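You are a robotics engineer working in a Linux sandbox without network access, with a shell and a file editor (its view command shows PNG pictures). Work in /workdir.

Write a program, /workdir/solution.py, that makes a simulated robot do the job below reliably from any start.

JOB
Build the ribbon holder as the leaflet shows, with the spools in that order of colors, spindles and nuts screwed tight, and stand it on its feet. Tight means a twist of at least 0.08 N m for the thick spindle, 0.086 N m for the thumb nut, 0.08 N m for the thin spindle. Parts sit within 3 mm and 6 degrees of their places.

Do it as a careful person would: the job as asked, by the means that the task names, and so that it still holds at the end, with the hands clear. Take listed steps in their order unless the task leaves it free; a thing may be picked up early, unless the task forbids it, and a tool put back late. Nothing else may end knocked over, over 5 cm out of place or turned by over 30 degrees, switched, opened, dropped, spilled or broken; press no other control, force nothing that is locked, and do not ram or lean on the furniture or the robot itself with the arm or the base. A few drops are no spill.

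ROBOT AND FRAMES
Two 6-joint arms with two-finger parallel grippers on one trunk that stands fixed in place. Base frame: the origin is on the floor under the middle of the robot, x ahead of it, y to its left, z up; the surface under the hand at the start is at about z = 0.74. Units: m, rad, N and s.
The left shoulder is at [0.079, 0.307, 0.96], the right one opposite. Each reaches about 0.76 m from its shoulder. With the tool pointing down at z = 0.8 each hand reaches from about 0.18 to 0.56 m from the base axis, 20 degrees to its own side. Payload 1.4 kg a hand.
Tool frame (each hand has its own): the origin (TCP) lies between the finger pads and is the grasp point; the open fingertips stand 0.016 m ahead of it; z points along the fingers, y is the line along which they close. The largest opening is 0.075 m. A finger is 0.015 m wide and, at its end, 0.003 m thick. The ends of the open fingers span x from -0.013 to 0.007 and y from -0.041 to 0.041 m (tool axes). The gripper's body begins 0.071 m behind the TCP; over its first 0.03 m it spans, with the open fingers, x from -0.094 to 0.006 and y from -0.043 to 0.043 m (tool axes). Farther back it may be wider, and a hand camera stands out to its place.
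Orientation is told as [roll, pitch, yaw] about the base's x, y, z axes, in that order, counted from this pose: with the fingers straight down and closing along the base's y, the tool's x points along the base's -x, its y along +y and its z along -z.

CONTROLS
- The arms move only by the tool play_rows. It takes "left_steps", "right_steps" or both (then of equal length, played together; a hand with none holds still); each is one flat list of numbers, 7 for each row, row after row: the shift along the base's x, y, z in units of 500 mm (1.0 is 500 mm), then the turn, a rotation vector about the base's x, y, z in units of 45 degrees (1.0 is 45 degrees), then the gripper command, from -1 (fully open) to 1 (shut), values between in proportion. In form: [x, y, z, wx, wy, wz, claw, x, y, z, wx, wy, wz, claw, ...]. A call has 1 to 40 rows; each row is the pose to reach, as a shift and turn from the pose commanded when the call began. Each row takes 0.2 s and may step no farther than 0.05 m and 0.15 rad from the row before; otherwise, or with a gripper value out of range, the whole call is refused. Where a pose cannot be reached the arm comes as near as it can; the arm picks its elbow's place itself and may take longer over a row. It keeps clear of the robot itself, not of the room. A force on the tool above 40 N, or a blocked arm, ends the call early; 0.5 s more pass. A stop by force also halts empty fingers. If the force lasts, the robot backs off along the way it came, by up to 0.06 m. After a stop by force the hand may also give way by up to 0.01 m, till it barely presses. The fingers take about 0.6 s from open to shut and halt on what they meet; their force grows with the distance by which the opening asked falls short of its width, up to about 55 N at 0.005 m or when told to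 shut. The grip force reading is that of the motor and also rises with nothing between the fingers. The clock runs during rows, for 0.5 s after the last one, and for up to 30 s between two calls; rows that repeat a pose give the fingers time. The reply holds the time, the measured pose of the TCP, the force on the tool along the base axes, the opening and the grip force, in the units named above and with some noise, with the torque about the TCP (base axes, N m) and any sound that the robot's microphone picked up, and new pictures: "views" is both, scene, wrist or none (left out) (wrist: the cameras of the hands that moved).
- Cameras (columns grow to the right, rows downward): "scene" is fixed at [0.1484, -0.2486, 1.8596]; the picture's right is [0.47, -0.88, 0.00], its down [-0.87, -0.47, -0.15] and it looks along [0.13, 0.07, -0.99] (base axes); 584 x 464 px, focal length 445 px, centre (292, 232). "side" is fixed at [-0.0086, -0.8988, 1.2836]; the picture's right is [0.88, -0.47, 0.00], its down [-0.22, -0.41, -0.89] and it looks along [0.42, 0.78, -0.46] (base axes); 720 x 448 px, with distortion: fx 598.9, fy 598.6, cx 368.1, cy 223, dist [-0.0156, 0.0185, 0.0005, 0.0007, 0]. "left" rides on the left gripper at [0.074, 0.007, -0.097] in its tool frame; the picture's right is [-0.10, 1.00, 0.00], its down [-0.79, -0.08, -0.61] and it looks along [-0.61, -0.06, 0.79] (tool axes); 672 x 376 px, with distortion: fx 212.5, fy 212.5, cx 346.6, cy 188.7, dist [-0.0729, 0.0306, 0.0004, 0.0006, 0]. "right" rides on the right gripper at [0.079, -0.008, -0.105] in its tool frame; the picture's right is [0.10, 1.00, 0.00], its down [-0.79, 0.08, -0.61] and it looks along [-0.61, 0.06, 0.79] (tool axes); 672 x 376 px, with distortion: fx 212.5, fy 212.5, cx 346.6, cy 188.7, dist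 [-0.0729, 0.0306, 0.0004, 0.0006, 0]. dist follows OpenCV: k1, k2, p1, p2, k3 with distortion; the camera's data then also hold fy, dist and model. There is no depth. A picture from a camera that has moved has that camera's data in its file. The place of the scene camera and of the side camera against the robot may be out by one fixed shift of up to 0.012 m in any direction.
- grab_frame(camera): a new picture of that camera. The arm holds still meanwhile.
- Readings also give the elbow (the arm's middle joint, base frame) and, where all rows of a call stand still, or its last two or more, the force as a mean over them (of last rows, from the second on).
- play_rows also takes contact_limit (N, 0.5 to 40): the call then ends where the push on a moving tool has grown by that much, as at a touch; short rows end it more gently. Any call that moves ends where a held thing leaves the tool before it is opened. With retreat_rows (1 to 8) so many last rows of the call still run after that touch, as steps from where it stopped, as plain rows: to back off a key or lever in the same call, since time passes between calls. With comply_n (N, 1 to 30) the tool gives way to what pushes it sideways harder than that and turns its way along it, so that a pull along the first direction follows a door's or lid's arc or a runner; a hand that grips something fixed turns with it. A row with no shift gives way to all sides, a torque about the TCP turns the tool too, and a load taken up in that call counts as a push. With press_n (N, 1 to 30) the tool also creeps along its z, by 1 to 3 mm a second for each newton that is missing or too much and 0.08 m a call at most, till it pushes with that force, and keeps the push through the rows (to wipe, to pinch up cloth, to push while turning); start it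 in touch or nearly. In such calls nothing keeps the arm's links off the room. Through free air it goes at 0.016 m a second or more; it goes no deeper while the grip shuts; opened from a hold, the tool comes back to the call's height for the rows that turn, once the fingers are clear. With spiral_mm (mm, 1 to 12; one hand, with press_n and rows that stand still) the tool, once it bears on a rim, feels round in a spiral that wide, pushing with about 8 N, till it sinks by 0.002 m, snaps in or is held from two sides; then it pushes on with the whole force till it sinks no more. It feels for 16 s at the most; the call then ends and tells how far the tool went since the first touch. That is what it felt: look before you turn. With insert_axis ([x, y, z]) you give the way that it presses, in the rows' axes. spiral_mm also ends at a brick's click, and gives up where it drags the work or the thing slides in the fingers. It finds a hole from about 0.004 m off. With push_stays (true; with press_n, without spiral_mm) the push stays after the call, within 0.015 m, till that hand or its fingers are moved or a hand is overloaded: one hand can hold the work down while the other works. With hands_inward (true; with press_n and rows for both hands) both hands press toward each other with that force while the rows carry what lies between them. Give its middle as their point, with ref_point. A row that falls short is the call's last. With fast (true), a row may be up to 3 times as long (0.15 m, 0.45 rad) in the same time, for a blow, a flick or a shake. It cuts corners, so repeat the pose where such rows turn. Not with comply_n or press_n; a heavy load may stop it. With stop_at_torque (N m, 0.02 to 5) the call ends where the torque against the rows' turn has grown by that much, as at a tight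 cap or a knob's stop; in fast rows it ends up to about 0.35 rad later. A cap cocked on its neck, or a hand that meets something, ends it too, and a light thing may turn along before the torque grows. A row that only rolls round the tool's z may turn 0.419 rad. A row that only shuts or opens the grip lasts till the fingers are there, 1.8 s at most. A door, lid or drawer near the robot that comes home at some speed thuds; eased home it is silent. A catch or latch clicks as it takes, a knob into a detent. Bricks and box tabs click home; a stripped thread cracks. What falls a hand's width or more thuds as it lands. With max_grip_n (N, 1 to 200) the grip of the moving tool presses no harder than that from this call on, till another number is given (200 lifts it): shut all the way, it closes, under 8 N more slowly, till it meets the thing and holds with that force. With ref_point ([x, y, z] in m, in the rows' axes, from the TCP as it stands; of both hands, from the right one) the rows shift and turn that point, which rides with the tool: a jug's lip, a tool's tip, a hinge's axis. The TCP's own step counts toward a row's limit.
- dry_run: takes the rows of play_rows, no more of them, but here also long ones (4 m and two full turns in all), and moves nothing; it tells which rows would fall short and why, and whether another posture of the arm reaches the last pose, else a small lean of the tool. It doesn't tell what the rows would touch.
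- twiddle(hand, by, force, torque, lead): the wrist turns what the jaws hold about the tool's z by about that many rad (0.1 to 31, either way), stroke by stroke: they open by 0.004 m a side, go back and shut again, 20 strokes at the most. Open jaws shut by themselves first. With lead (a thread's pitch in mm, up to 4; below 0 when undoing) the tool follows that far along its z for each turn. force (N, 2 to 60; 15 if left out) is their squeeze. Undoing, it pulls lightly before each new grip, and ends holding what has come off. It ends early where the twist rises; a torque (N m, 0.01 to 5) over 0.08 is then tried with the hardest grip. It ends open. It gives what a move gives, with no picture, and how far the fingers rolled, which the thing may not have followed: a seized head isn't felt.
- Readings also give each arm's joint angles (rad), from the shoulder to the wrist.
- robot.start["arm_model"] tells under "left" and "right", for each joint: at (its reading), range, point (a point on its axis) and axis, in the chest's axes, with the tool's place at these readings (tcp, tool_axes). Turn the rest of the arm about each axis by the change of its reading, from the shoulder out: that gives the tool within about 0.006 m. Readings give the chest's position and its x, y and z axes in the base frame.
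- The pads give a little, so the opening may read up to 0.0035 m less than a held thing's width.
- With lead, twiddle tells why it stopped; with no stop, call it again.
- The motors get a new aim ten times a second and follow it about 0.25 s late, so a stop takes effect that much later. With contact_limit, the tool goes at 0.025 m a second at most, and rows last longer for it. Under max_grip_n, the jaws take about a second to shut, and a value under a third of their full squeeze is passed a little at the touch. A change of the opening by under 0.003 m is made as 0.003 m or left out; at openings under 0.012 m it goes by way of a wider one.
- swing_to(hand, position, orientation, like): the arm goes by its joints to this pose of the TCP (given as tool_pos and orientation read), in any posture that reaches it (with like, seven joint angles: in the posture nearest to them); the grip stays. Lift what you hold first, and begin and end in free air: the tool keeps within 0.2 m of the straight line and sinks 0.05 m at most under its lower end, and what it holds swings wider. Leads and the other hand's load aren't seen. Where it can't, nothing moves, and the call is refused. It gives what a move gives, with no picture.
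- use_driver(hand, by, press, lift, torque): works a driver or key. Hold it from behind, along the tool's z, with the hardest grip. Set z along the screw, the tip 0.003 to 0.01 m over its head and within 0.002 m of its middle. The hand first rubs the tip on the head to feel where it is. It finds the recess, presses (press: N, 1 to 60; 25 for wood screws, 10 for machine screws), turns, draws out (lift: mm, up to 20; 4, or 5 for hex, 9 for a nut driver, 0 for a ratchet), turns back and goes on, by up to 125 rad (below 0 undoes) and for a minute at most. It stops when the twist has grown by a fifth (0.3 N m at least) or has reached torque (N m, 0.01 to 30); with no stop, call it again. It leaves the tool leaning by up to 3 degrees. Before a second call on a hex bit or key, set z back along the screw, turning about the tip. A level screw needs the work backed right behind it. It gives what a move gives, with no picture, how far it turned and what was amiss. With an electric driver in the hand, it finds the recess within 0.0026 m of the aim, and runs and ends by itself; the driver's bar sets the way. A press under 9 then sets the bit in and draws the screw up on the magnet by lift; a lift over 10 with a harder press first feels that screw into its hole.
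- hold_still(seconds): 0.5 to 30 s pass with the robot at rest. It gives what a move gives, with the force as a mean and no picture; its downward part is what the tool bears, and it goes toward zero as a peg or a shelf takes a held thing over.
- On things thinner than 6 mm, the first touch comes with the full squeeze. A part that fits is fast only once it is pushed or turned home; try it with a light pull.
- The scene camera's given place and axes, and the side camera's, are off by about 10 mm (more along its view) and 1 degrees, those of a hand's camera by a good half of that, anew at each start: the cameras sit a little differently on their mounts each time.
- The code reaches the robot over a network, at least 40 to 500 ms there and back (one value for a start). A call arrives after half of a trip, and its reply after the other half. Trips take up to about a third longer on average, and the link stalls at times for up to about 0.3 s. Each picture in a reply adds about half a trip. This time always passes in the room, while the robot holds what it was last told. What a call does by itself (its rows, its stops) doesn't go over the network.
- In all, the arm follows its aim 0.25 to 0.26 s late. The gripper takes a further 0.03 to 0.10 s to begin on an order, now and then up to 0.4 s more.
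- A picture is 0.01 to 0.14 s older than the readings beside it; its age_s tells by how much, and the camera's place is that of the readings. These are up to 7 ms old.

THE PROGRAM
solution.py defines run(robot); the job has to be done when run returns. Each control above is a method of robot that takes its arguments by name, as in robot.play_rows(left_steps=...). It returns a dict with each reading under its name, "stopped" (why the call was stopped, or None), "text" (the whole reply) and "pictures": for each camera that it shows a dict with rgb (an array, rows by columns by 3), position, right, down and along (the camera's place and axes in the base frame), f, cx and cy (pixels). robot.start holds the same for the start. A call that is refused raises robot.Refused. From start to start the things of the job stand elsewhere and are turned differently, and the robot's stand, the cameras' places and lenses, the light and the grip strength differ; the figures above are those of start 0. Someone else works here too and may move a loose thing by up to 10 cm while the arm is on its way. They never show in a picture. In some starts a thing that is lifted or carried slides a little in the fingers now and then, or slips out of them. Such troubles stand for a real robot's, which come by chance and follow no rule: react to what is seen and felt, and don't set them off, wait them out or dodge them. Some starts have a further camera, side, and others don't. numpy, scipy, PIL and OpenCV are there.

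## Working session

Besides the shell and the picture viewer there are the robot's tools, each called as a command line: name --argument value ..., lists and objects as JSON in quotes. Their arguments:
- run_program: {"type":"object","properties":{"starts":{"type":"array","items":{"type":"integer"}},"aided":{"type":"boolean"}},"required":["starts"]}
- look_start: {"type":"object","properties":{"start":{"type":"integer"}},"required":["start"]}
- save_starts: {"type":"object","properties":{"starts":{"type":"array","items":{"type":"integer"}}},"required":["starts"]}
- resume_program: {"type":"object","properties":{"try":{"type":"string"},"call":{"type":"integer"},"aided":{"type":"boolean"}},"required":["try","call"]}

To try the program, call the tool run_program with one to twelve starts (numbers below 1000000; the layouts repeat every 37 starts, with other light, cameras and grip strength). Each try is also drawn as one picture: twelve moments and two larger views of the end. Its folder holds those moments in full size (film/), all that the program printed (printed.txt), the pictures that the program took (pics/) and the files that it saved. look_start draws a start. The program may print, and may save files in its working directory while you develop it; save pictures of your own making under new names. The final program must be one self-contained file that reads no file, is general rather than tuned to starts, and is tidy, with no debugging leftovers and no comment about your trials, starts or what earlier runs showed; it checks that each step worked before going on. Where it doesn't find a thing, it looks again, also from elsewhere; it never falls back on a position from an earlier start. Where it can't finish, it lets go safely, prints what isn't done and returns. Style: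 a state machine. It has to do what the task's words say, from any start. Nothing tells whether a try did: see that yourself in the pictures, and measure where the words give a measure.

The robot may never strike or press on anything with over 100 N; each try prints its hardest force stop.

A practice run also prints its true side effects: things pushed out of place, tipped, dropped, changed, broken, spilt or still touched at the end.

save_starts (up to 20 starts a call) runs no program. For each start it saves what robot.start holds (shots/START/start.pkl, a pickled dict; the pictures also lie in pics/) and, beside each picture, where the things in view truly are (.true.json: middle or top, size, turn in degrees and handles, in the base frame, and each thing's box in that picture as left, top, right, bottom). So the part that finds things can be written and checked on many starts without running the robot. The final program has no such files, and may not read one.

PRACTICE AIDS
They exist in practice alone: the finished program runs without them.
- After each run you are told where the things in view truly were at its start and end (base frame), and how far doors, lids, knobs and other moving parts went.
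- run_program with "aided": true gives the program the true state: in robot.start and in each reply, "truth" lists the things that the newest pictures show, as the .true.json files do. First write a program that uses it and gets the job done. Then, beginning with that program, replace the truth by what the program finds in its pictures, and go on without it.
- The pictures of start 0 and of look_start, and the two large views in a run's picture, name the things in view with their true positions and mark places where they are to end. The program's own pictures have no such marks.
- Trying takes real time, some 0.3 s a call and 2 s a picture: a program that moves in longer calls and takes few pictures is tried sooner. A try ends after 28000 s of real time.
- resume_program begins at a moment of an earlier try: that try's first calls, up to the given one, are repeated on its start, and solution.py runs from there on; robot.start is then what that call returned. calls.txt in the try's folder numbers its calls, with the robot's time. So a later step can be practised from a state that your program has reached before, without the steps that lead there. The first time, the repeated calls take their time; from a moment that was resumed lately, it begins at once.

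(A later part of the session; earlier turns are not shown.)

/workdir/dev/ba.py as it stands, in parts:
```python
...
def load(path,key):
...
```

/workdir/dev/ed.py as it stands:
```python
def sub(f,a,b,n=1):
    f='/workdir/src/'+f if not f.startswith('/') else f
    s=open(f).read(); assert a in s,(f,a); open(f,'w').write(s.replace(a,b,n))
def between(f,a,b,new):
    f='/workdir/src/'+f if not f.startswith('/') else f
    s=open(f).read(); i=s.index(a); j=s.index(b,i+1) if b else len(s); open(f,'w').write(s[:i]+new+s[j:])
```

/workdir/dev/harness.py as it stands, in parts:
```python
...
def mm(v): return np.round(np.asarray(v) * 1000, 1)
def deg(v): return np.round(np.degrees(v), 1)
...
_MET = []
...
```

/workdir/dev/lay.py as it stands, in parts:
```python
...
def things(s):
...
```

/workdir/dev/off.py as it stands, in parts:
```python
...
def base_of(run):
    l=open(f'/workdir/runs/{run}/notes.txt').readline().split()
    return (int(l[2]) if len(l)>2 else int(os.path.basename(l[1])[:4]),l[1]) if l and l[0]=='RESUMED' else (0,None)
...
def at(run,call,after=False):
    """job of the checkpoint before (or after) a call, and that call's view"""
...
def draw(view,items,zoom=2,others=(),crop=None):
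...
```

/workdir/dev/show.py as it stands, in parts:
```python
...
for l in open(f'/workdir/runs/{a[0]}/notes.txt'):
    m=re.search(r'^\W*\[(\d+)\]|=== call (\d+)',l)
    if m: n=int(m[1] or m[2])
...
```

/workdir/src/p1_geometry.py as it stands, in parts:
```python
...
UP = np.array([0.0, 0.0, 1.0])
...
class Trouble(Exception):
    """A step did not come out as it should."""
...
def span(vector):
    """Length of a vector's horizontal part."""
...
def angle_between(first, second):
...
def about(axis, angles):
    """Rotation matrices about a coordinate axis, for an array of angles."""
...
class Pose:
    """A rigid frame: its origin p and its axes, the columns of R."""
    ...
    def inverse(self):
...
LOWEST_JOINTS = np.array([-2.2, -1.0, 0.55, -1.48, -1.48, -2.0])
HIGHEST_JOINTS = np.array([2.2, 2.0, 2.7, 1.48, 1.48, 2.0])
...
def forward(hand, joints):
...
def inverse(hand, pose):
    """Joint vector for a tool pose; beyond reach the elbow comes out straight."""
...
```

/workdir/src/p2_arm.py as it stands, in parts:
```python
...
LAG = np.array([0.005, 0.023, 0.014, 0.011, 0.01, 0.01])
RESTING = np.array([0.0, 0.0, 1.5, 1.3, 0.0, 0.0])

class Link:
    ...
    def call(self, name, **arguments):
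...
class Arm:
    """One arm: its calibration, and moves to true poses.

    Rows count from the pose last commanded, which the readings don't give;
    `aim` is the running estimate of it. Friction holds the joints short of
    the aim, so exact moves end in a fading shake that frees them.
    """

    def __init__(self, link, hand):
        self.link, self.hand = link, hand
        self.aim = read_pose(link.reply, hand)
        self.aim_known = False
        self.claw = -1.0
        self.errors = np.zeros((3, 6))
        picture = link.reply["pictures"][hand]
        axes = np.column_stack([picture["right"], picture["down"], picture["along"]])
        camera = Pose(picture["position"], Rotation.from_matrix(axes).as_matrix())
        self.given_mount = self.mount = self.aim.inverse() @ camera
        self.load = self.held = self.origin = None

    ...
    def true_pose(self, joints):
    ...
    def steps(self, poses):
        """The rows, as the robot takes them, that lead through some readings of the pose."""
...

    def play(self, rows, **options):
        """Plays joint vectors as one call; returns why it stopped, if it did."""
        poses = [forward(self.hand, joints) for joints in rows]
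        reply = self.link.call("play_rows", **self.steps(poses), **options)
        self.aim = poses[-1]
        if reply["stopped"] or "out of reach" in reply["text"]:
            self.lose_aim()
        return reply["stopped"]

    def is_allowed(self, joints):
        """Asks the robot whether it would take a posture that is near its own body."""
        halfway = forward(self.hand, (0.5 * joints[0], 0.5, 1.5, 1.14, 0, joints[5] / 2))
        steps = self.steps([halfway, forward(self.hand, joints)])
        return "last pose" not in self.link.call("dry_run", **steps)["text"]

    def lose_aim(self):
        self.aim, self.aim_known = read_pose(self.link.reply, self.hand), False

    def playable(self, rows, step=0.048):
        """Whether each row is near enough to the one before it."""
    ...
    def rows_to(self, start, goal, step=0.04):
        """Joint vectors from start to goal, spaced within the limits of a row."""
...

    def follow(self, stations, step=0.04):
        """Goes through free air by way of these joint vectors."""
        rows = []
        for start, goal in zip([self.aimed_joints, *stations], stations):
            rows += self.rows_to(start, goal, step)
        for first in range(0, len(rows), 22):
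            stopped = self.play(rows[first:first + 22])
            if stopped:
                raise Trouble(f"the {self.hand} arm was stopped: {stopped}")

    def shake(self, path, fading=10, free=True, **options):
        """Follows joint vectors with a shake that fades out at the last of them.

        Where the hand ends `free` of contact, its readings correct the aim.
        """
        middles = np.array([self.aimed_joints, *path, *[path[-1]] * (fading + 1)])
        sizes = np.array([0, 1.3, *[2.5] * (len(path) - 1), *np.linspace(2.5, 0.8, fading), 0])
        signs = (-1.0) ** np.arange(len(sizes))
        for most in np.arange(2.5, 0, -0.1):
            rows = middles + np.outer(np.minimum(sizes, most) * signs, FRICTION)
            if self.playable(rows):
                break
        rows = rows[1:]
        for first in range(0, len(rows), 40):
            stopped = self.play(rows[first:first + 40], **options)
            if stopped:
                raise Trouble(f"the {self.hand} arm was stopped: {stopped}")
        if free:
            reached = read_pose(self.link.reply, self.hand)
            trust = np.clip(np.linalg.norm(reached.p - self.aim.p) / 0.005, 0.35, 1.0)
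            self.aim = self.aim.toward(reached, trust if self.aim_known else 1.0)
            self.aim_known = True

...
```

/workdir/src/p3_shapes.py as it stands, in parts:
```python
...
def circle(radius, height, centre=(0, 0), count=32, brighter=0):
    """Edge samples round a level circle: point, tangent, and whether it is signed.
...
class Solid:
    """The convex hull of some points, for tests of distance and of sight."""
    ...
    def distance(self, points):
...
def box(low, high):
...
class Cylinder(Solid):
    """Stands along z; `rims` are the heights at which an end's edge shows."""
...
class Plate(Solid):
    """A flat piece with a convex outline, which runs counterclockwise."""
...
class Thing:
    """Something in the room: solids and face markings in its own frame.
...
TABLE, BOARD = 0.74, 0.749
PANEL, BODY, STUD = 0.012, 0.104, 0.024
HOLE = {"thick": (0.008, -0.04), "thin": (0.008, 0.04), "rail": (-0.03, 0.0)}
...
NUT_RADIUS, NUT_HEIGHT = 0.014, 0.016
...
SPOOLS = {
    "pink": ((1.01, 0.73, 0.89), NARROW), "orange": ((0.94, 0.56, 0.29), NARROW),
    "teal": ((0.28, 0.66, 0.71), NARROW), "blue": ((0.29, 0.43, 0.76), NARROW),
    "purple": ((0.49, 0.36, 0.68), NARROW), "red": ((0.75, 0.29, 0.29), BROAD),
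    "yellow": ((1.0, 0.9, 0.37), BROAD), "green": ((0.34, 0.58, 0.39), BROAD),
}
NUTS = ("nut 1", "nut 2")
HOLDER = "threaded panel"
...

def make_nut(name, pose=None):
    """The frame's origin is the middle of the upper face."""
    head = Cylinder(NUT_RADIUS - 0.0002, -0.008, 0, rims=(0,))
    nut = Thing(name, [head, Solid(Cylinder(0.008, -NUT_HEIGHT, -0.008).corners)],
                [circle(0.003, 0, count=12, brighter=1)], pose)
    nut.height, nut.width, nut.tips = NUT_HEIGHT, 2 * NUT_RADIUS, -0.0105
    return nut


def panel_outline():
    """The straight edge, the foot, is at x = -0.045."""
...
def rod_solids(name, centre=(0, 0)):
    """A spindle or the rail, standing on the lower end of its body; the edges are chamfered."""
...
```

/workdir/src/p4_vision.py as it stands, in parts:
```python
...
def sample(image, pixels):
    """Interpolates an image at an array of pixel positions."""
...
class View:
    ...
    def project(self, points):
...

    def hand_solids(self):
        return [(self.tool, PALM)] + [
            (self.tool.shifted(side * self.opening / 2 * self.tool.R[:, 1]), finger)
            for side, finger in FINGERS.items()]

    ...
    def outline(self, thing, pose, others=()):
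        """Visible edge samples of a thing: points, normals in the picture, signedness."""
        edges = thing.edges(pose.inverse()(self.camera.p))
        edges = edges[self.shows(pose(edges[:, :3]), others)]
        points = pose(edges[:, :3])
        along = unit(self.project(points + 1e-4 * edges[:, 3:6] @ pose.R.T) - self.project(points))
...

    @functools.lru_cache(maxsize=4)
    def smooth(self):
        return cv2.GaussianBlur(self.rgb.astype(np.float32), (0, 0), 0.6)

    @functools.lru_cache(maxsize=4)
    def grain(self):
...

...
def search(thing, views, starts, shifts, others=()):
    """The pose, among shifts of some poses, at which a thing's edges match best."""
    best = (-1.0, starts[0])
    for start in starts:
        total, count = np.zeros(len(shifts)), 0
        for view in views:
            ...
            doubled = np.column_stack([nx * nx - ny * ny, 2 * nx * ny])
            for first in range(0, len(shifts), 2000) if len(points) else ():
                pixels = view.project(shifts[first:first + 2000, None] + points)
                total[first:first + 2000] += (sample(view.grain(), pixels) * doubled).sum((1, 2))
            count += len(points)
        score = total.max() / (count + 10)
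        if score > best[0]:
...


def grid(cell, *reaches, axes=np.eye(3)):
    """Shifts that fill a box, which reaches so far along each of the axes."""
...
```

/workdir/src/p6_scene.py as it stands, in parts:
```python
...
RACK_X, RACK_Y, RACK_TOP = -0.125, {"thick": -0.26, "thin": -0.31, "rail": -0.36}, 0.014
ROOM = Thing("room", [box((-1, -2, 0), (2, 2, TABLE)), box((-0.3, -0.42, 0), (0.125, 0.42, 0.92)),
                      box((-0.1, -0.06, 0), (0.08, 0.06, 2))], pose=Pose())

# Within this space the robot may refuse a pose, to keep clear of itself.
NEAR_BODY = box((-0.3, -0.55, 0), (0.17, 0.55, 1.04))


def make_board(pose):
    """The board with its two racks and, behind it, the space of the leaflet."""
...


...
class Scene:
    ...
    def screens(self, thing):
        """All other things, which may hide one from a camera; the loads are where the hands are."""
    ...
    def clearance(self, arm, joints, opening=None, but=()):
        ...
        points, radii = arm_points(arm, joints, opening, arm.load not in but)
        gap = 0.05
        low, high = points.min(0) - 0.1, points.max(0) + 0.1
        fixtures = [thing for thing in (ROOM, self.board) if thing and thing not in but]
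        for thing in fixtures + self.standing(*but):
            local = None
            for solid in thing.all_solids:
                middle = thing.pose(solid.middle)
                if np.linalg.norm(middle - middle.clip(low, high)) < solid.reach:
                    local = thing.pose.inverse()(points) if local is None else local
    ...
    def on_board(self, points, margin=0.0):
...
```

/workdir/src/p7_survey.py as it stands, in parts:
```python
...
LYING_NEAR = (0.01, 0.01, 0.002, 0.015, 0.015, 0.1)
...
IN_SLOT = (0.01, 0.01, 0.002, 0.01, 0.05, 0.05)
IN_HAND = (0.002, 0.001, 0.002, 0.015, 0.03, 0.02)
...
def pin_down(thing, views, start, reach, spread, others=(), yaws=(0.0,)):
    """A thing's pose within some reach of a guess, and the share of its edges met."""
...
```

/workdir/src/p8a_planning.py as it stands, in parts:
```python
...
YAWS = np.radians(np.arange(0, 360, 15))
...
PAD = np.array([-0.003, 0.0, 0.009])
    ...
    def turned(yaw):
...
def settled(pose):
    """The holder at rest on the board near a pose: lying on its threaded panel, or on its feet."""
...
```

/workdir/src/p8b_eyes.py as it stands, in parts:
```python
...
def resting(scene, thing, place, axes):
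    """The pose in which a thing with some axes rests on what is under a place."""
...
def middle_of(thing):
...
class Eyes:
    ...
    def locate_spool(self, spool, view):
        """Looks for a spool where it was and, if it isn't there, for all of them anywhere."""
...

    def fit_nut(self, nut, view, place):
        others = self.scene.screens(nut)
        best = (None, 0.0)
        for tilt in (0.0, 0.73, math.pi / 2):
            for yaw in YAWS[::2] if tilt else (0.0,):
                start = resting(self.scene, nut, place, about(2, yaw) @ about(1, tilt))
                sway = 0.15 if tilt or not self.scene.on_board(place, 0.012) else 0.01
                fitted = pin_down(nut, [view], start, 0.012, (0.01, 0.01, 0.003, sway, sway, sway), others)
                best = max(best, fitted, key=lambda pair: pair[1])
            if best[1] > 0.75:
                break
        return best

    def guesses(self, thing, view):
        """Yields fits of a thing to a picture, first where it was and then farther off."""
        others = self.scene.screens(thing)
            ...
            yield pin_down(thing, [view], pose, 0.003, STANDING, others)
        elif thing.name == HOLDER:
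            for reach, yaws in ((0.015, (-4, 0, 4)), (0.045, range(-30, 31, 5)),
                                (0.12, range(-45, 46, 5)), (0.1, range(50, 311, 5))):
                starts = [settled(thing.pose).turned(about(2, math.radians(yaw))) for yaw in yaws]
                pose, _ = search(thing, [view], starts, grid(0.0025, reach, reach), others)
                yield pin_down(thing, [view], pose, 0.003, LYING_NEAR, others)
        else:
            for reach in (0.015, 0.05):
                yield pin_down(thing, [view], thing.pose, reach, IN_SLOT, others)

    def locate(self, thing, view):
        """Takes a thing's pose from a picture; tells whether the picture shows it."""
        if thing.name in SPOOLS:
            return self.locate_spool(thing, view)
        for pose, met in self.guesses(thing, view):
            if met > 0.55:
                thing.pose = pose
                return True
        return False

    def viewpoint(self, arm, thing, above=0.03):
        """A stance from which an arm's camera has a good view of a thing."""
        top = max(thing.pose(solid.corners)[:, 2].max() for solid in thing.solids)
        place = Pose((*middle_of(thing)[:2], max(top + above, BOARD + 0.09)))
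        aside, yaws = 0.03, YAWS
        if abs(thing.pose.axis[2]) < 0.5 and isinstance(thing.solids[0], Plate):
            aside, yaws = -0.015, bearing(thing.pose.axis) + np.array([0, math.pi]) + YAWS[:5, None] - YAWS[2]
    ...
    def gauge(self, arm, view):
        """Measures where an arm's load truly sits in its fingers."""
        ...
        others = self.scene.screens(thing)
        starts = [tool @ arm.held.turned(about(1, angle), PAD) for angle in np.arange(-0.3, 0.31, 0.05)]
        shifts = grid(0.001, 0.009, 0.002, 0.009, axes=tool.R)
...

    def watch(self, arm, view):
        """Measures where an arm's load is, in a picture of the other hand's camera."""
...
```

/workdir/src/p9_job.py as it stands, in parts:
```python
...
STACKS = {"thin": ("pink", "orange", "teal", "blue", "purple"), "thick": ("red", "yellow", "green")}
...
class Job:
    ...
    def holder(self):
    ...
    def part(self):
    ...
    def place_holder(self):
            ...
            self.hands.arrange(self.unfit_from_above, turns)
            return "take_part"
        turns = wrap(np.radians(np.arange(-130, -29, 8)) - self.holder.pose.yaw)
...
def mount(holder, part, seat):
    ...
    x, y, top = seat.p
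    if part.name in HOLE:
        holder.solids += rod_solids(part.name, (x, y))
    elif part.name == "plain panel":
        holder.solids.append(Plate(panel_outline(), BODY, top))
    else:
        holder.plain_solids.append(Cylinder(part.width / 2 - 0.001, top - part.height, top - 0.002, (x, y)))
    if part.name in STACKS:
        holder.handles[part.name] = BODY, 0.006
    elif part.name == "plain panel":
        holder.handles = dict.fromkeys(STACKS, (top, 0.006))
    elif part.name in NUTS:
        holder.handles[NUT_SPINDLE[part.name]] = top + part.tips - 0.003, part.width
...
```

View /tmp/a.png

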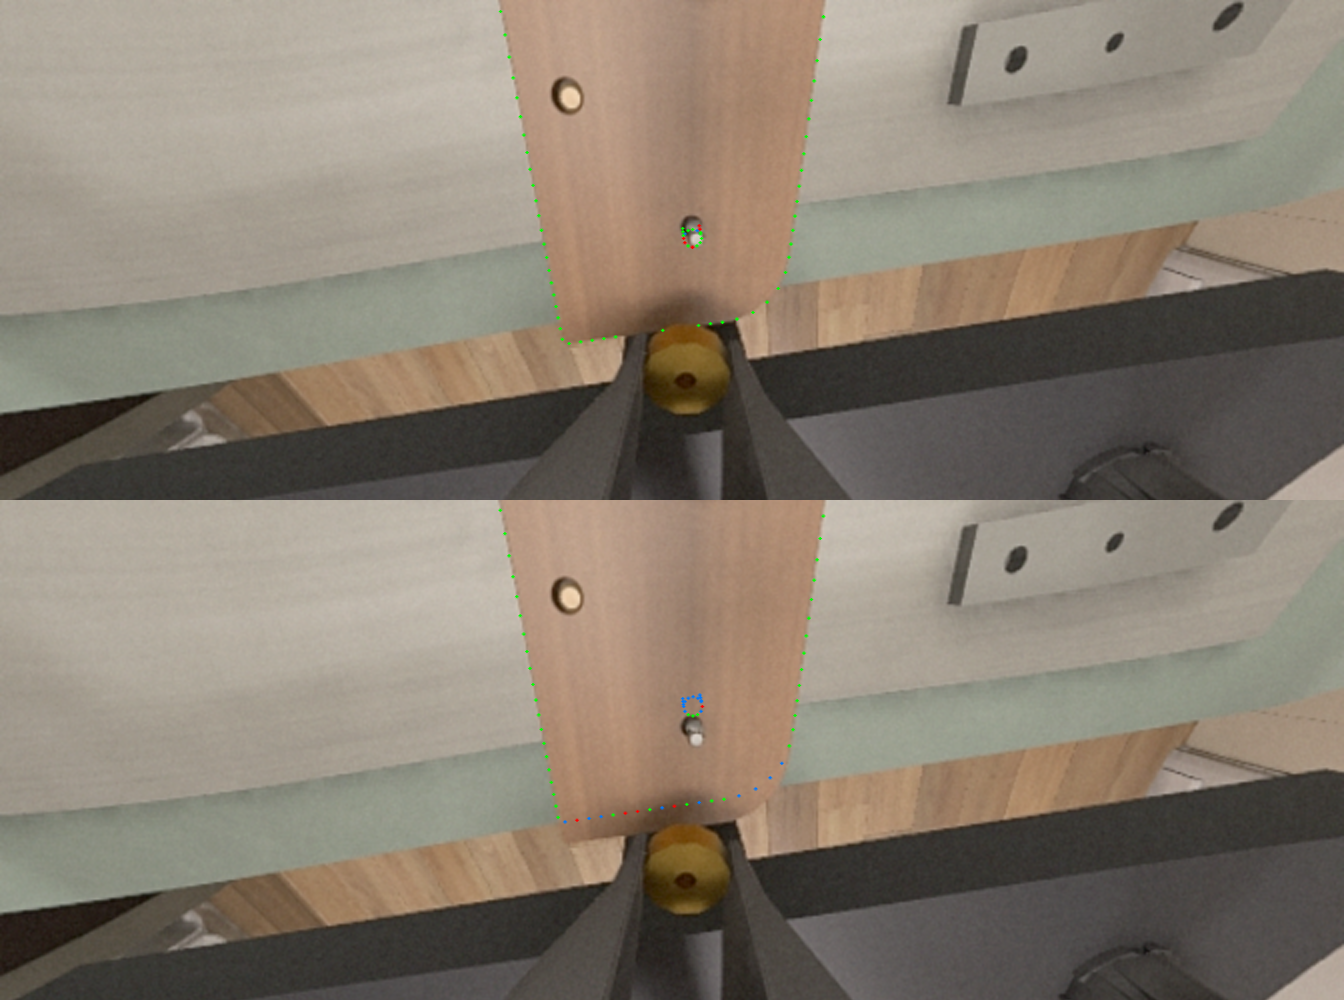

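```bash
cd /workdir/dev; cat > e1.py <<'E'
from ed import *
sub('p4_vision.py','''    @functools.lru_cache(maxsize=4)
    def grain(self):
        """Per pixel, the doubled direction of the edge there; short where it is faint."""
''','''    @functools.lru_cache(maxsize=12)
    def grain(self, blur=0):
        """Per pixel, the doubled direction of the edge there; short where it is faint."""
        if blur:
            return cv2.GaussianBlur(self.grain(), (0, 0), blur)
''')
sub('p4_vision.py','''    best = (-1.0, starts[0])
    for start in starts:
''','''    best, cell = (-1.0, starts[0]), np.linalg.norm(shifts[1] - shifts[0])
    for start in starts:
''')
sub('p4_vision.py','''            for first in range(0, len(shifts), 2000) if len(points) else ():
                pixels = view.project(shifts[first:first + 2000, None] + points)
                total[first:first + 2000] += (sample(view.grain(), pixels) * doubled).sum((1, 2))
''','''            grain = view.grain(int(0.45 * cell * view.focal[0] / view.range_to(thing, starts[0])))
            for first in range(0, len(shifts), 2000) if len(points) else ():
                pixels = view.project(shifts[first:first + 2000, None] + points)
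                total[first:first + 2000] += (sample(grain, pixels) * doubled).sum((1, 2))
''')
sub('p4_vision.py','''    def hand_solids(self):
''','''    def range_to(self, thing, pose):
        """Distance from the camera to the nearest of a thing's solids."""
        return min(np.linalg.norm(pose(solid.middle) - self.camera.p) for solid in thing.solids)

    def hand_solids(self):
''')
between('p8b_eyes.py','''        elif thing.name == HOLDER:
            for reach, yaws''','''    def viewpoint(''','''        elif thing.name == HOLDER:
            yield pin_down(thing, [view], settled(thing.pose), 0.0045, LYING_NEAR, others)
            for reach, yaws in ((0.015, (-4, 0, 4)), (0.045, range(-30, 31, 5)),
                                (0.12, range(-45, 46, 5)), (0.1, range(50, 311, 5))):
                starts = [settled(thing.pose).turned(about(2, math.radians(yaw))) for yaw in yaws]
                pose, _ = search(thing, [view], starts, grid(0.0025, reach, reach), others)
                pose, met = pin_down(thing, [view], pose, 0.003, LYING_NEAR, others, (-0.03, 0, 0.03))
                yield pose, met - min(0.12, 3 * span(pose.p - thing.pose.p))
        else:
            for reach in (0.015, 0.05):
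                yield pin_down(thing, [view], thing.pose, reach, IN_SLOT, others)

    def locate(self, thing, view, tries=5):
        """Takes a thing's pose from a picture; tells whether the picture shows it."""
        if thing.name in SPOOLS:
            return self.locate_spool(thing, view)
        best = (thing.pose, 0.0)
        for count, fitted in zip(range(tries), self.guesses(thing, view)):
            best = max(best, fitted, key=lambda pair: pair[1])
            if best[1] > (0.8, 0.66, 0.6)[min(count, 2)]:
                break
        if best[1] > 0.52:
            thing.pose = best[0]
        return best[1] > 0.52

''')
between('p9_job.py','''    if part.name in HOLE:
        holder.solids += rod''','''    if part.name in STACKS:
        holder.handles''','''    if part.name in HOLE:
        holder.solids += rod_solids(part.name, (x, y))
    elif part.name == "plain panel":
        holder.solids.append(Plate(panel_outline(), BODY, top))
        holder.marks = np.vstack([holder.marks, part.marks + (0, 0, top, 0, 0, 0, 0)])
    elif part.name in NUTS:
        holder.solids.append(nut_head(top, (x, y)))
        holder.plain_solids.append(Cylinder(0.007, top - NUT_HEIGHT, top - 0.01, (x, y)))
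    else:
        holder.plain_solids.append(Cylinder(part.width / 2 - 0.001, top - part.height, top - 0.002, (x, y)))
''')
between('p3_shapes.py','def make_nut(','''    nut.height''','''def nut_head(top, centre=(0, 0)):
    return Cylinder(NUT_RADIUS - 0.0002, top - 0.008, top, centre, rims=(top, top - 0.008))


def make_nut(name, pose=None):
    """The frame's origin is the middle of the upper face."""
    nut = Thing(name, [nut_head(0), Solid(Cylinder(0.008, -NUT_HEIGHT, -0.008).corners)],
                [circle(0.003, 0, count=12, brighter=1)], pose)
''')
E
python3 e1.py
cat > bh.py <<'E'
# benchmark: holder locates
from off import *
import re
def parse(l):
    m=re.search(r'\[\s*([-\d.]+)\s+([-\d.]+)\s+([-\d.]+)\s*\] yaw ([-\d.]+)',l);return Pose(np.array([float(m[i]) for i in (1,2,3)])/1000,about(2,np.radians(float(m[4]))))
for run in sys.argv[1:]:
    prior=None;st='';N=0;D=[];M=[];t0=time.time();done=set()
    for l in open(f'/workdir/runs/{run}/notes.txt'):
        if l.startswith('==='): prior=None;st=l.split('NEXT')[1].strip()
        elif 'guess' in l and ('led to' in l or 'dragged thre' in l): prior=parse(l.split('guess')[1])
        elif re.search(r'locate . threaded',l):
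            c=int(re.search(r'\[(\d+)\]',l)[1]);old=parse(l);ok=' True ' in l
            if 'inspect' in st or 'tighten' in st or c in done: continue
            done.add(c);job,v=at(run,c);H=job.holder
            if v is None: continue
            if prior is not None: H.pose=prior
            if job.right.load and job.right.claw>0.99 and st.split()[0] in('take_part',): job.right.load=None
            G=[];g0=job.eyes.guesses
            def gs(*a):
                for x in g0(*a): G.append(x[1]);yield x
            job.eyes.guesses=gs;p0=H.pose;new=job.eyes.locate(H,v);d=span(H.pose.p-old.p);N+=1;D.append(d);M.append(max(G))
            if new!=ok or d>0.002 or max(G)<0.68: print(run,c,st[:32],'old',ok,l.split('TRUE')[0].split()[-1],'new',new,np.round(G,2),'diff',mm(H.pose.p-old.p),'from prior',mm(H.pose.p-p0.p)[:2],flush=True)
            prior=old
    print('#',run,N,'median diff %.2f met %.2f time %.0f'%(np.median(D)*1e3,np.median(M),time.time()-t0),flush=True)
E
(timeout 560 python3 bh.py 034_start5 034_start3 033_start55 034_start0 034_start1 > /tmp/o1.txt 2>&1 &) ; timeout 560 python3 bh.py 033_start37 033_start39 033_start44 033_start45 034_start4 > /tmp/o2.txt 2>&1; sleep 5; cat /tmp/o1.txt /tmp/o2.txt | cut -c1-200
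```

```text
034_start5 750 start_thread ['nut 2'] old True 0.60/70 new True [0.77 0.76] diff [-10.1   1.5   0.1] from prior [-0.5  1.5]
034_start5 765 check_part ['nut 2'] old True 0.97/74 new True [0.48 0.82] diff [ 0.8  2.1 -0. ] from prior [-8.3  2.8]
# 034_start5 42 median diff 0.06 met 0.79 time 6
034_start3 828 stand_up [] old True 0.66/318 new False [0.44 0.48 0.34 0.28 0.33] diff [-105.6  -63.6   -0.6] from prior [0. 0.]
034_start3 836 stand_up [] old True 0.55/333 new False [0.47 0.38 0.33 0.31 0.37] diff [-116.8  -54.3    4.7] from prior [0. 0.]
034_start3 844 stand_up [] old False 0.46/333 new False [0.51 0.38 0.34 0.31 0.29] diff [ 0. -0.  0.] from prior [0. 0.]
034_start3 853 stand_up [] old False 0.22/269 new False [0.3  0.2  0.19 0.19 0.21] diff [-0.  0.  0.] from prior [0. 0.]
034_start3 862 stand_up [] old True 0.69/304 new False [0.3  0.14 0.05 0.25 0.1 ] diff [-2.1  1.1  1.4] from prior [0. 0.]
# 034_start3 47 median diff 0.04 met 0.80 time 38
033_start55 212 start_thread ['thin'] old True 0.61/237 new True [0.61 0.6  0.6 ] diff [-0.  0.  0.] from prior [-0.8  0.4]
033_start55 290 place_holder ['rail'] old True 0.68/334 new True [0.68 0.68] diff [0. 0. 0.] from prior [-1.1  0.7]
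033_start55 648 slip_on ['yellow'] old False 0.14/256 new True [0.56 0.67] diff [ 1.8 -4.1 -1.1] from prior [ 1.8 -4.1]
033_start55 694 slip_on ['green'] old True 0.66/212 new True [0.66 0.65 0.65] diff [-0.  -0.   0.1] from prior [ 2.3 -0. ]
033_start55 702 check_part ['green'] old False 0.25/262 new False [0.52 0.51 0.51 0.51 0.24] diff [-0. -0.  0.] from prior [0. 0.]
033_start55 708 place_holder ['plain panel'] old True 0.67/230 new True [0.66 0.66 0.66] diff [-0.   0.1  0.3] from prior [ 1.  -2.4]
033_start55 721 place_holder ['plain panel'] old True 0.61/229 new True [0.61 0.57 0.57] diff [-0. -0. -0.] from prior [0.  0.2]
033_start55 759 place_holder ['plain panel'] old True 0.59/230 new True [0.62 0.58 0.58] diff [-0.3 -0.1 -2.1] from prior [-2.3 -1.6]
033_start55 882 lay_on ['plain panel'] old True 0.63/97 new True [0.32 0.59 0.42 0.22 0.29] diff [-0.  0.  0.] from prior [-11.9   1. ]
033_start55 889 lay_on ['plain panel'] old True 0.62/108 new True [0.58 0.61 0.61] diff [-0.1 -0.2  0.1] from prior [-0.5 -0.4]
# 033_start55 52 median diff 0.05 met 0.75 time 20
034_start0 277 check_part ['pink'] old True 0.68/362 new True [0.66 0.68] diff [-0. -0.  0.] from prior [-2.1 -0.5]
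034_start0 486 place_holder ['plain panel'] old True 0.58/169 new True [0.59 0.55 0.55 0.55 0.23] diff [ 0.4 -0.1 -0.3] from prior [-1.9 -4.8]
034_start0 498 lay_on ['plain panel'] old True 0.58/249 new True [0.62 0.64 0.38] diff [ 0.4 -0.5 -0.4] from prior [3.2 2.2]
034_start0 544 lay_on ['plain panel'] old True 0.62/192 new True [0.64 0.44 0.63] diff [-0.  0.  0.] from prior [-0.3 -1.7]
034_start0 591 lay_on ['plain panel'] old True 0.60/222 new True [0.62 0.59 0.55] diff [-0.  -0.1 -0.1] from prior [-0.9 -1.2]
034_start0 638 lay_on ['plain panel'] old True 0.63/232 new True [0.62 0.62 0.5 ] diff [-0.  0.  0.] from prior [0.9 3. ]
034_start0 680 lay_on ['plain panel'] old True 0.65/249 new True [0.65 0.65 0.65] diff [-0. -0. -0.] from prior [-0.5 -1.2]
034_start0 699 check_part ['plain panel'] old False 0.32/69 new True [0.68 0.63] diff [-1.2 -1.9  0.6] from prior [-1.2 -1.9]
034_start0 702 check_part ['plain panel'] old True 0.60/35 new True [0.68 0.46] diff [ 3.7 11.5 -1. ] from prior [-0.3 -1.2]
033_start37 391 slip_on ['blue'] old True 0.63/322 new True [0.64 0.63 0.63] diff [-0.1  0.1  0.4] from prior [ 0.9 -1.9]
033_start37 487 check_part ['green'] old False 0.28/243 new True [0.53 0.52 0.52 0.52 0.17] diff [-0.9 -0.4  0.4] from prior [-0.8 -0.3]
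033_start37 519 lay_on ['plain panel'] old True 0.59/250 new True [0.6  0.58 0.58 0.58 0.31] diff [ 0.2 -0.1 -0.3] from prior [ 1.5 -1.3]
033_start37 536 check_part ['plain panel'] old True 0.66/32 new True [0.47 0.65 0.65] diff [ 0. -0. -0.] from prior [-2.8 -1. ]
033_start37 738 stand_up [] old False 0.51/302 new True [0.77 0.48] diff [ 3.4  0.9 -0.6] from prior [3.4 0.9]
033_start37 746 stand_up [] old True 0.57/329 new True [0.72 0.39] diff [ -4.3 -13.3  -1.4] from prior [4.  0.5]
# 033_start37 41 median diff 0.05 met 0.79 time 17
033_start39 778 stand_up [] old True 0.68/304 new True [0.51 0.44 0.67] diff [ 0.  -0.1 -0.1] from prior [2.2 0.3]
# 033_start39 40 median diff 0.05 met 0.82 time 5
033_start44 1021 stand_up [] old False 0.24/229 new False [0.33 0.33 0.11 0.12 0.21] diff [-0.  0. -0.] from prior [0. 0.]
033_start44 1030 stand_up [] old False 0.29/202 new False [0.3  0.28 0.18 0.18 0.2 ] diff [0. 0. 0.] from prior [0. 0.]
033_start44 1039 stand_up [] old False 0.30/209 new False [0.33 0.28 0.1  0.26 0.15] diff [ 0.  0. -0.] from prior [0. 0.]
033_start44 1047 stand_up [] old True 0.78/281 new True [0.56 0.3  0.17 0.22 0.08] diff [ 0.  -0.4  0.3] from prior [ 0.9 -2.2]
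# 033_start44 47 median diff 0.04 met 0.79 time 28
033_start45 549 check_part ['red'] old True 0.65/261 new True [0.65 0.63 0.63] diff [-0. -0.  0.] from prior [-0.2  0.1]
033_start45 621 check_part ['green'] old True 0.62/223 new True [0.62 0.62 0.62] diff [-0. -0. -0.] from prior [-0.   0.2]
033_start45 623 place_holder ['plain panel'] old True 0.61/225 new True [0.61 0.61 0.61] diff [-0.  0. -0.] from prior [-0.2  0.3]
033_start45 664 place_holder ['nut 1'] old True 0.72/181 new True [0.67 0.68] diff [ 0.1 -0.1  0. ] from prior [ 1.5 -0.3]
# 033_start45 38 median diff 0.04 met 0.78 time 7
034_start4 391 slip_on ['orange'] old True 0.60/263 new True [0.6 0.6 0.6] diff [ 0. -0.  0.] from prior [-0.4 -0.4]
034_start4 421 slip_on ['teal'] old True 0.67/240 new True [0.67 0.66] diff [-0.  0.  0.] from prior [-0.2  1. ]
034_start4 450 slip_on ['blue'] old True 0.62/234 new True [0.62 0.62 0.62] diff [0. 0. 0.] from prior [0.2 0.2]
034_start4 458 check_part ['blue'] old True 0.68/317 new True [0.68 0.67] diff [ 0. -0.  0.] from prior [-0.3 -0.3]
034_start4 599 lay_on ['plain panel'] old True 0.65/209 new True [0.64 0.64 0.64] diff [ 0. -0. -0.] from prior [-1.3  1.6]
034_start4 622 check_part ['plain panel'] old True 0.73/60 new True [0.78 0.7 ] diff [ 2.2 -0.2 -0.9] from prior [ 0.  -2.3]
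034_start4 624 check_part ['plain panel'] old True 0.56/124 new True [0.58 0.58 0.58 0.58 0.21] diff [-0. -0. -0.] from prior [1.5 0.2]
034_start4 626 place_holder ['nut 1'] old True 0.62/184 new True [0.58 0.58 0.58 0.58 0.35] diff [-0.4 -0.1  0.6] from prior [-0.  -0.7]
# 034_start4 45 median diff 0.05 met 0.79 time 19
```

```bash
cd /workdir/dev; cat > t2.py <<'E'
from off import *
ims=[]
for run,c in (('033_start55',702),('034_start0',498),('034_start3',862),('033_start44',1030),('034_start4',624),('034_start0',702)):
    job,v=at(run,c);H=job.holder;O=job.scene.screens(H)
    job.eyes.locate(H,v,3)
    ims.append(draw(v,[(H,H.pose)],2,O,crop=520))
cv2.imwrite('/tmp/a.png',np.vstack([np.hstack(ims[:3]),np.hstack(ims[3:])]))
E
python3 t2.py
```

```text
(no output)
```

View /tmp/a.png

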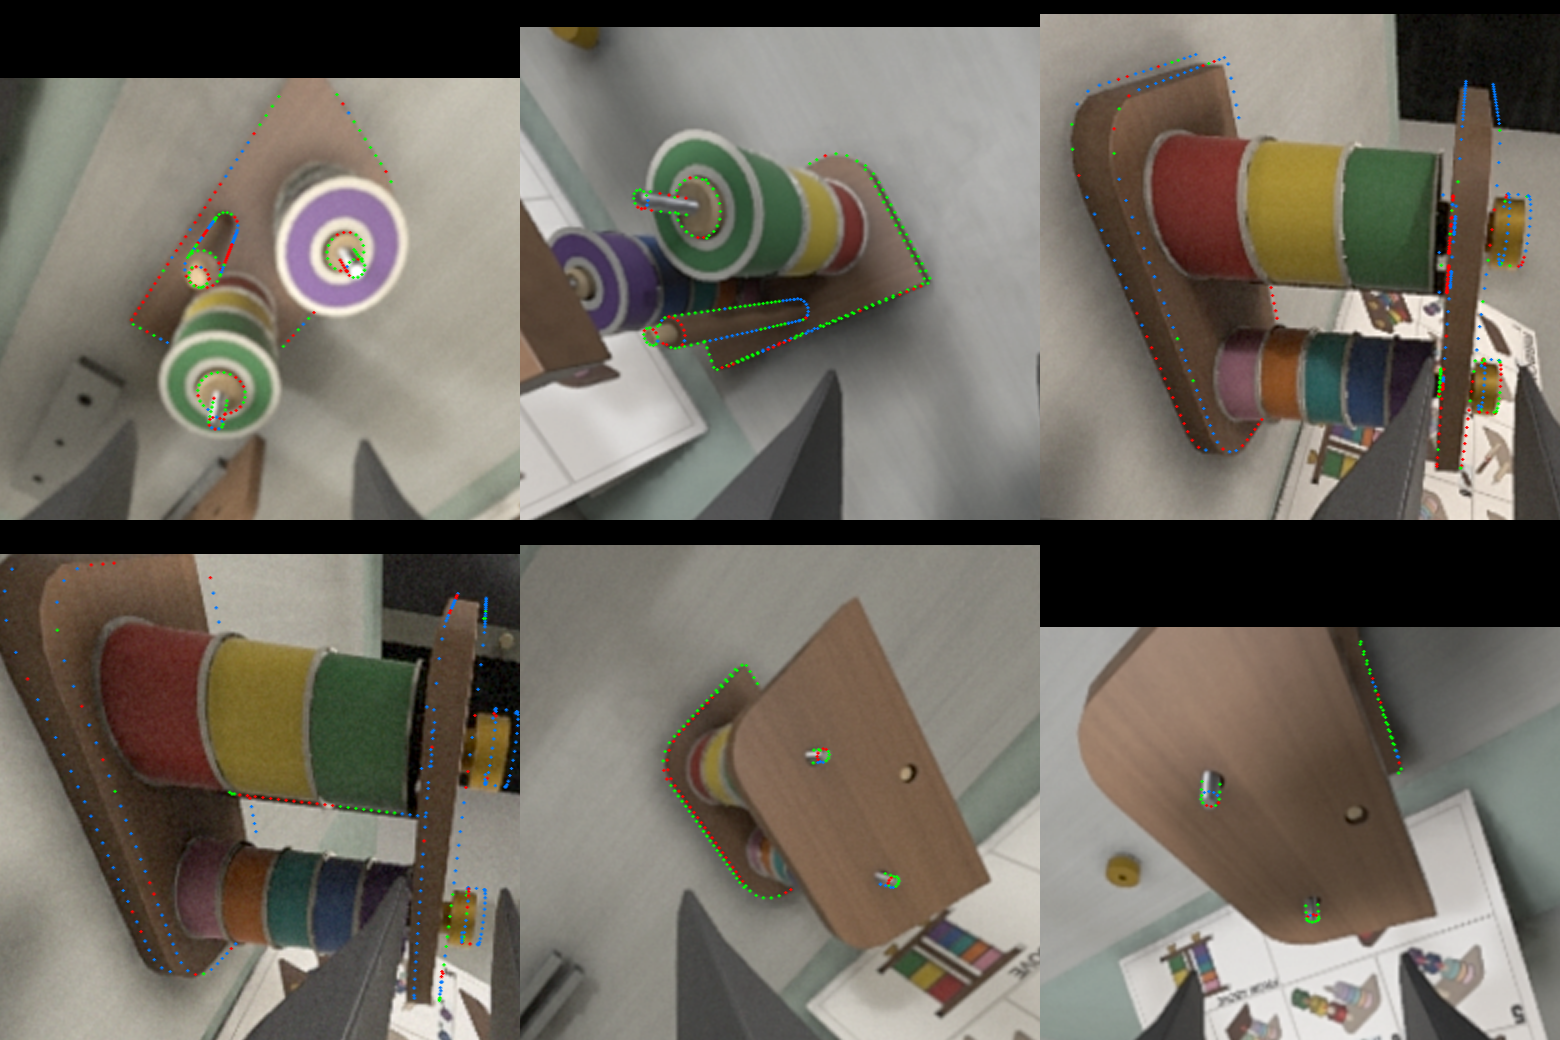

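```bash
cd /workdir/dev; cat > e1.py <<'E'
from ed import *
# --- arm
between('p2_arm.py','''    def play(self, rows, **options):''','''    def is_allowed(''','''    def play(self, rows, **options):
        """Plays joint vectors, with more put between where need be; returns why it stopped, if it did."""
        rows = list(np.clip(rows, LOWEST_JOINTS - OVERREACH, HIGHEST_JOINTS + OVERREACH))
        if not options.get("fast"):
            rows = self.rows_through(rows, 0.0485)
        for first in range(0, len(rows), 40):
            poses = [forward(self.hand, joints) for joints in rows[first:first + 40]]
            reply = self.link.call("play_rows", **self.steps(poses), **options)
            self.aim = poses[-1]
            if reply["stopped"]:
                self.lose_aim()
                return reply["stopped"]
            if "out of reach" in reply["text"]:
                self.lose_aim()
                self.berth = min(self.berth + 0.004, 0.026)
                raise Trouble(f"a pose was out of the {self.hand} arm's reach")
        return None

''')
between('p2_arm.py','''    def follow(self, stations''','''        for first in range(0, len(rows), 22)''','''    def rows_through(self, stations, step):
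        return [row for start, goal in zip([self.aimed_joints, *stations], stations)
                for row in self.rows_to(start, goal, step)]

    def follow(self, stations, step=0.04):
        """Goes through free air by way of these joint vectors."""
        rows = self.rows_through(stations, step)
''')
between('p2_arm.py','''        rows = rows[1:]
        for first in range(0, len(rows), 40):''','''        if free:''','''        stopped = self.play(rows[1:], **options)
        if stopped:
            raise Trouble(f"the {self.hand} arm was stopped: {stopped}")
''')
sub('p2_arm.py','''RESTING = np.array''','''# How far a joint may be sent beyond its working range.
OVERREACH = np.array([0.05, 0.05, 0.25, 0.05, 0.05, 0.05])
RESTING = np.array''')
sub('p2_arm.py','''        self.claw = -1.0
''','''        self.claw = -1.0
        self.berth = 0.014
''')
sub('p2_arm.py','''    the aim, so exact moves end in a fading shake that frees them.
''','''    the aim, so exact moves end in a fading shake that frees them. `berth` is
    the extra gap kept to the robot's trunk, near which it refuses poses.
''')
# --- scene
between('p6_scene.py','ROOM = Thing(','def make_board','''ROOM = Thing("room", [box((-1, -2, 0), (2, 2, TABLE)), box((-0.3, -0.42, 0), (0.125, 0.42, 0.92)),
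                      box((-0.1, -0.06, 0), (0.08, 0.06, 2))], pose=Pose())
TRUNK = box((-0.3, -0.43, 0), (0.167, 0.43, 0.866))
# Within this space the robot may refuse a pose, to keep clear of itself.
NEAR_BODY = box((-0.3, -0.55, 0), (0.17, 0.55, 1.04))


''')
sub('p6_scene.py','''        gap = 0.05
        low, high = points.min(0) - 0.1, points.max(0) + 0.1
''','''        gap = 0.05
        low, high = points.min(0) - 0.1, points.max(0) + 0.1
        if points[points[:, 2] < 0.97, 0].min(initial=1) < 0.27:
            # The robot judges by its readings how near it is to itself.
            as_read = forward(arm.hand, joints) @ arm.true_pose(joints).inverse()
            gap = min(gap, (TRUNK.distance(points) - radii).min() - 0.008,
                      (TRUNK.distance(as_read(points)) - radii).min() - arm.berth)
''')
# --- eyes
between('p8b_eyes.py','''    def fit_nut(''','''    def guesses(''','''    def fit_nut(self, nut, view, place):
        """Tries a nut upright, tipped onto its boss and its head's rim, and on that rim alone."""
        others = self.scene.screens(nut)
        best = (nut.pose, 0.0)
        for tilt in (0.0, 0.73, math.pi / 2):
            for yaw in YAWS[::2] if tilt else (0.0,):
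                start = resting(self.scene, nut, place, about(2, yaw) @ about(1, tilt))
                sway = 0.15 if tilt or not self.scene.on_board(place, 0.012) else 0.01
                pose, met = pin_down(nut, [view], start, 0.012, (0.01, 0.01, 0.003, sway, sway, sway), others)
                best = max(best, (pose, met - 0.05 * bool(tilt)), key=lambda pair: pair[1])
            if best[1] > 0.85:
                break
        return best

''')
between('p8b_eyes.py','''        starts = [tool @ arm.held.turned(about(1, angle), PAD)''','''    def watch(''','''        most = 0.8 if thing.name in NUTS else 0.3
        starts = [tool @ arm.held.turned(about(1, angle), PAD) for angle in np.arange(-most, most + 0.01, 0.05)]
        shifts = grid(0.001, 0.009, 0.002, 0.009, axes=tool.R)
        start, _ = search(thing, [view], starts, shifts, others)
        as_taken, as_found = (fit(thing, [view], guess, IN_HAND, others, tool.R)
                              for guess in (tool @ arm.held, start))
        best = as_found if as_found[1] > max(0.5, as_taken[1] + 0.12) else as_taken
        if best[1] < 0.3:
            raise Trouble(f"the {thing.name} is not to be seen in the fingers")
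        arm.held = tool.inverse() @ best[0]

''')
sub('p8b_eyes.py','''        if best[1] > 0.52:
            thing.pose = best[0]
        return best[1] > 0.52
''','''        if best[1] > 0.5:
            thing.pose = best[0]
        return best[1] > 0.5
''')
E
python3 e1.py
cat > bg.py <<'E'
# benchmark: gauges and nut locates
from off import *
import re
for run in sys.argv[1:]:
    M={};done=set()
    for l in open(f'/workdir/runs/{run}/notes.txt'):
        m=re.search(r'\[(\d+)\] gauge',l) or re.search(r'\[(\d+)\] TROUBLE (start_thread|slip_on|push_in).*in the fingers',l)
        if m:
            c=int(m[1]);job,v=at(run,c);a=job.right
            if v is None or not a.load or (a.load.name in done and 'TROUBLE' in l): continue
            done.add(a.load.name);h0=a.held;_MET=[];f0=fit
            def fit(*x,**k): o=f0(*x,**k);_MET.append(o[1]);return o
            try: job.eyes.gauge(a,v);ok=True
            except Trouble: ok=False
            fit=f0;d=a.held.p-h0.p;t=angle_between(a.held.axis,h0.axis);M.setdefault(a.load.name[:3] if a.load.name not in SPOOLS else 'sp',[]).append(max(_MET))
            if max(_MET)<0.62 or np.linalg.norm(d)>0.003 or t>0.06 or 'TROUBLE' in l: print(run,c,a.load.name,ok,np.round(_MET,2),'shift',mm(d),'tilt',deg(t),'| old',l.split(']',1)[1].strip()[:70] ,flush=True)
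        m=re.search(r'\[(\d+)\] locate . (nut \d) (\w+) \[([^\]]*)\].*tilt (\[[^\]]*\]).*TRUE.* t(\d+)',l)
        if m:
            c=int(m[1]);job,v=at(run,c);n=job.things.get(m[2])
            if v is None or n is None or m[3]=='False': continue
            for a in job.arms: a.load=None
            n.pose=Pose(np.array(m[4].split(),float)/1000);p,met=job.eyes.fit_nut(n,v,middle_of(n));t=np.degrees(angle_between(p.axis,UP));M.setdefault('lying',[]).append(met)
            if int(m[6])>3 or t>5 or met<0.75: print(run,c,m[2],'true tilt',m[6],'old',m[5],'new %.0f met %.2f'%(t,met),'range %.2f'%v.range_to(n,p),flush=True)
    print('#',run,{k:round(float(np.median(x)),2) for k,x in M.items()},flush=True)
E
(timeout 560 python3 bg.py 034_start3 034_start4 033_start55 034_start0 034_start1 033_start40 033_start47 033_start42 033_start38 > /tmp/o1.txt 2>&1 &) ; timeout 560 python3 bg.py 033_start37 033_start39 033_start44 033_start45 034_start5 034_start2 033_start59 033_start62 033_start69 > /tmp/o2.txt 2>&1; sleep 15; cat /tmp/o1.txt /tmp/o2.txt | cut -c1-200
```

```text
Traceback (most recent call last):
  File "/workdir/dev/bg.py", line 15, in <module>
    fit=f0;d=a.held.p-h0.p;t=angle_between(a.held.axis,h0.axis);M.setdefault(a.load.name[:3] if a.load.name not in SPOOLS else 'sp',[]).append(max(_MET))
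                                                                                                                                               ~~~^^^^^^
ValueError: max() iterable argument is empty
Traceback (most recent call last):
  File "/workdir/dev/bg.py", line 15, in <module>
    fit=f0;d=a.held.p-h0.p;t=angle_between(a.held.axis,h0.axis);M.setdefault(a.load.name[:3] if a.load.name not in SPOOLS else 'sp',[]).append(max(_MET))
                                                                                                                                               ~~~^^^^^^
ValueError: max() iterable argument is empty
```

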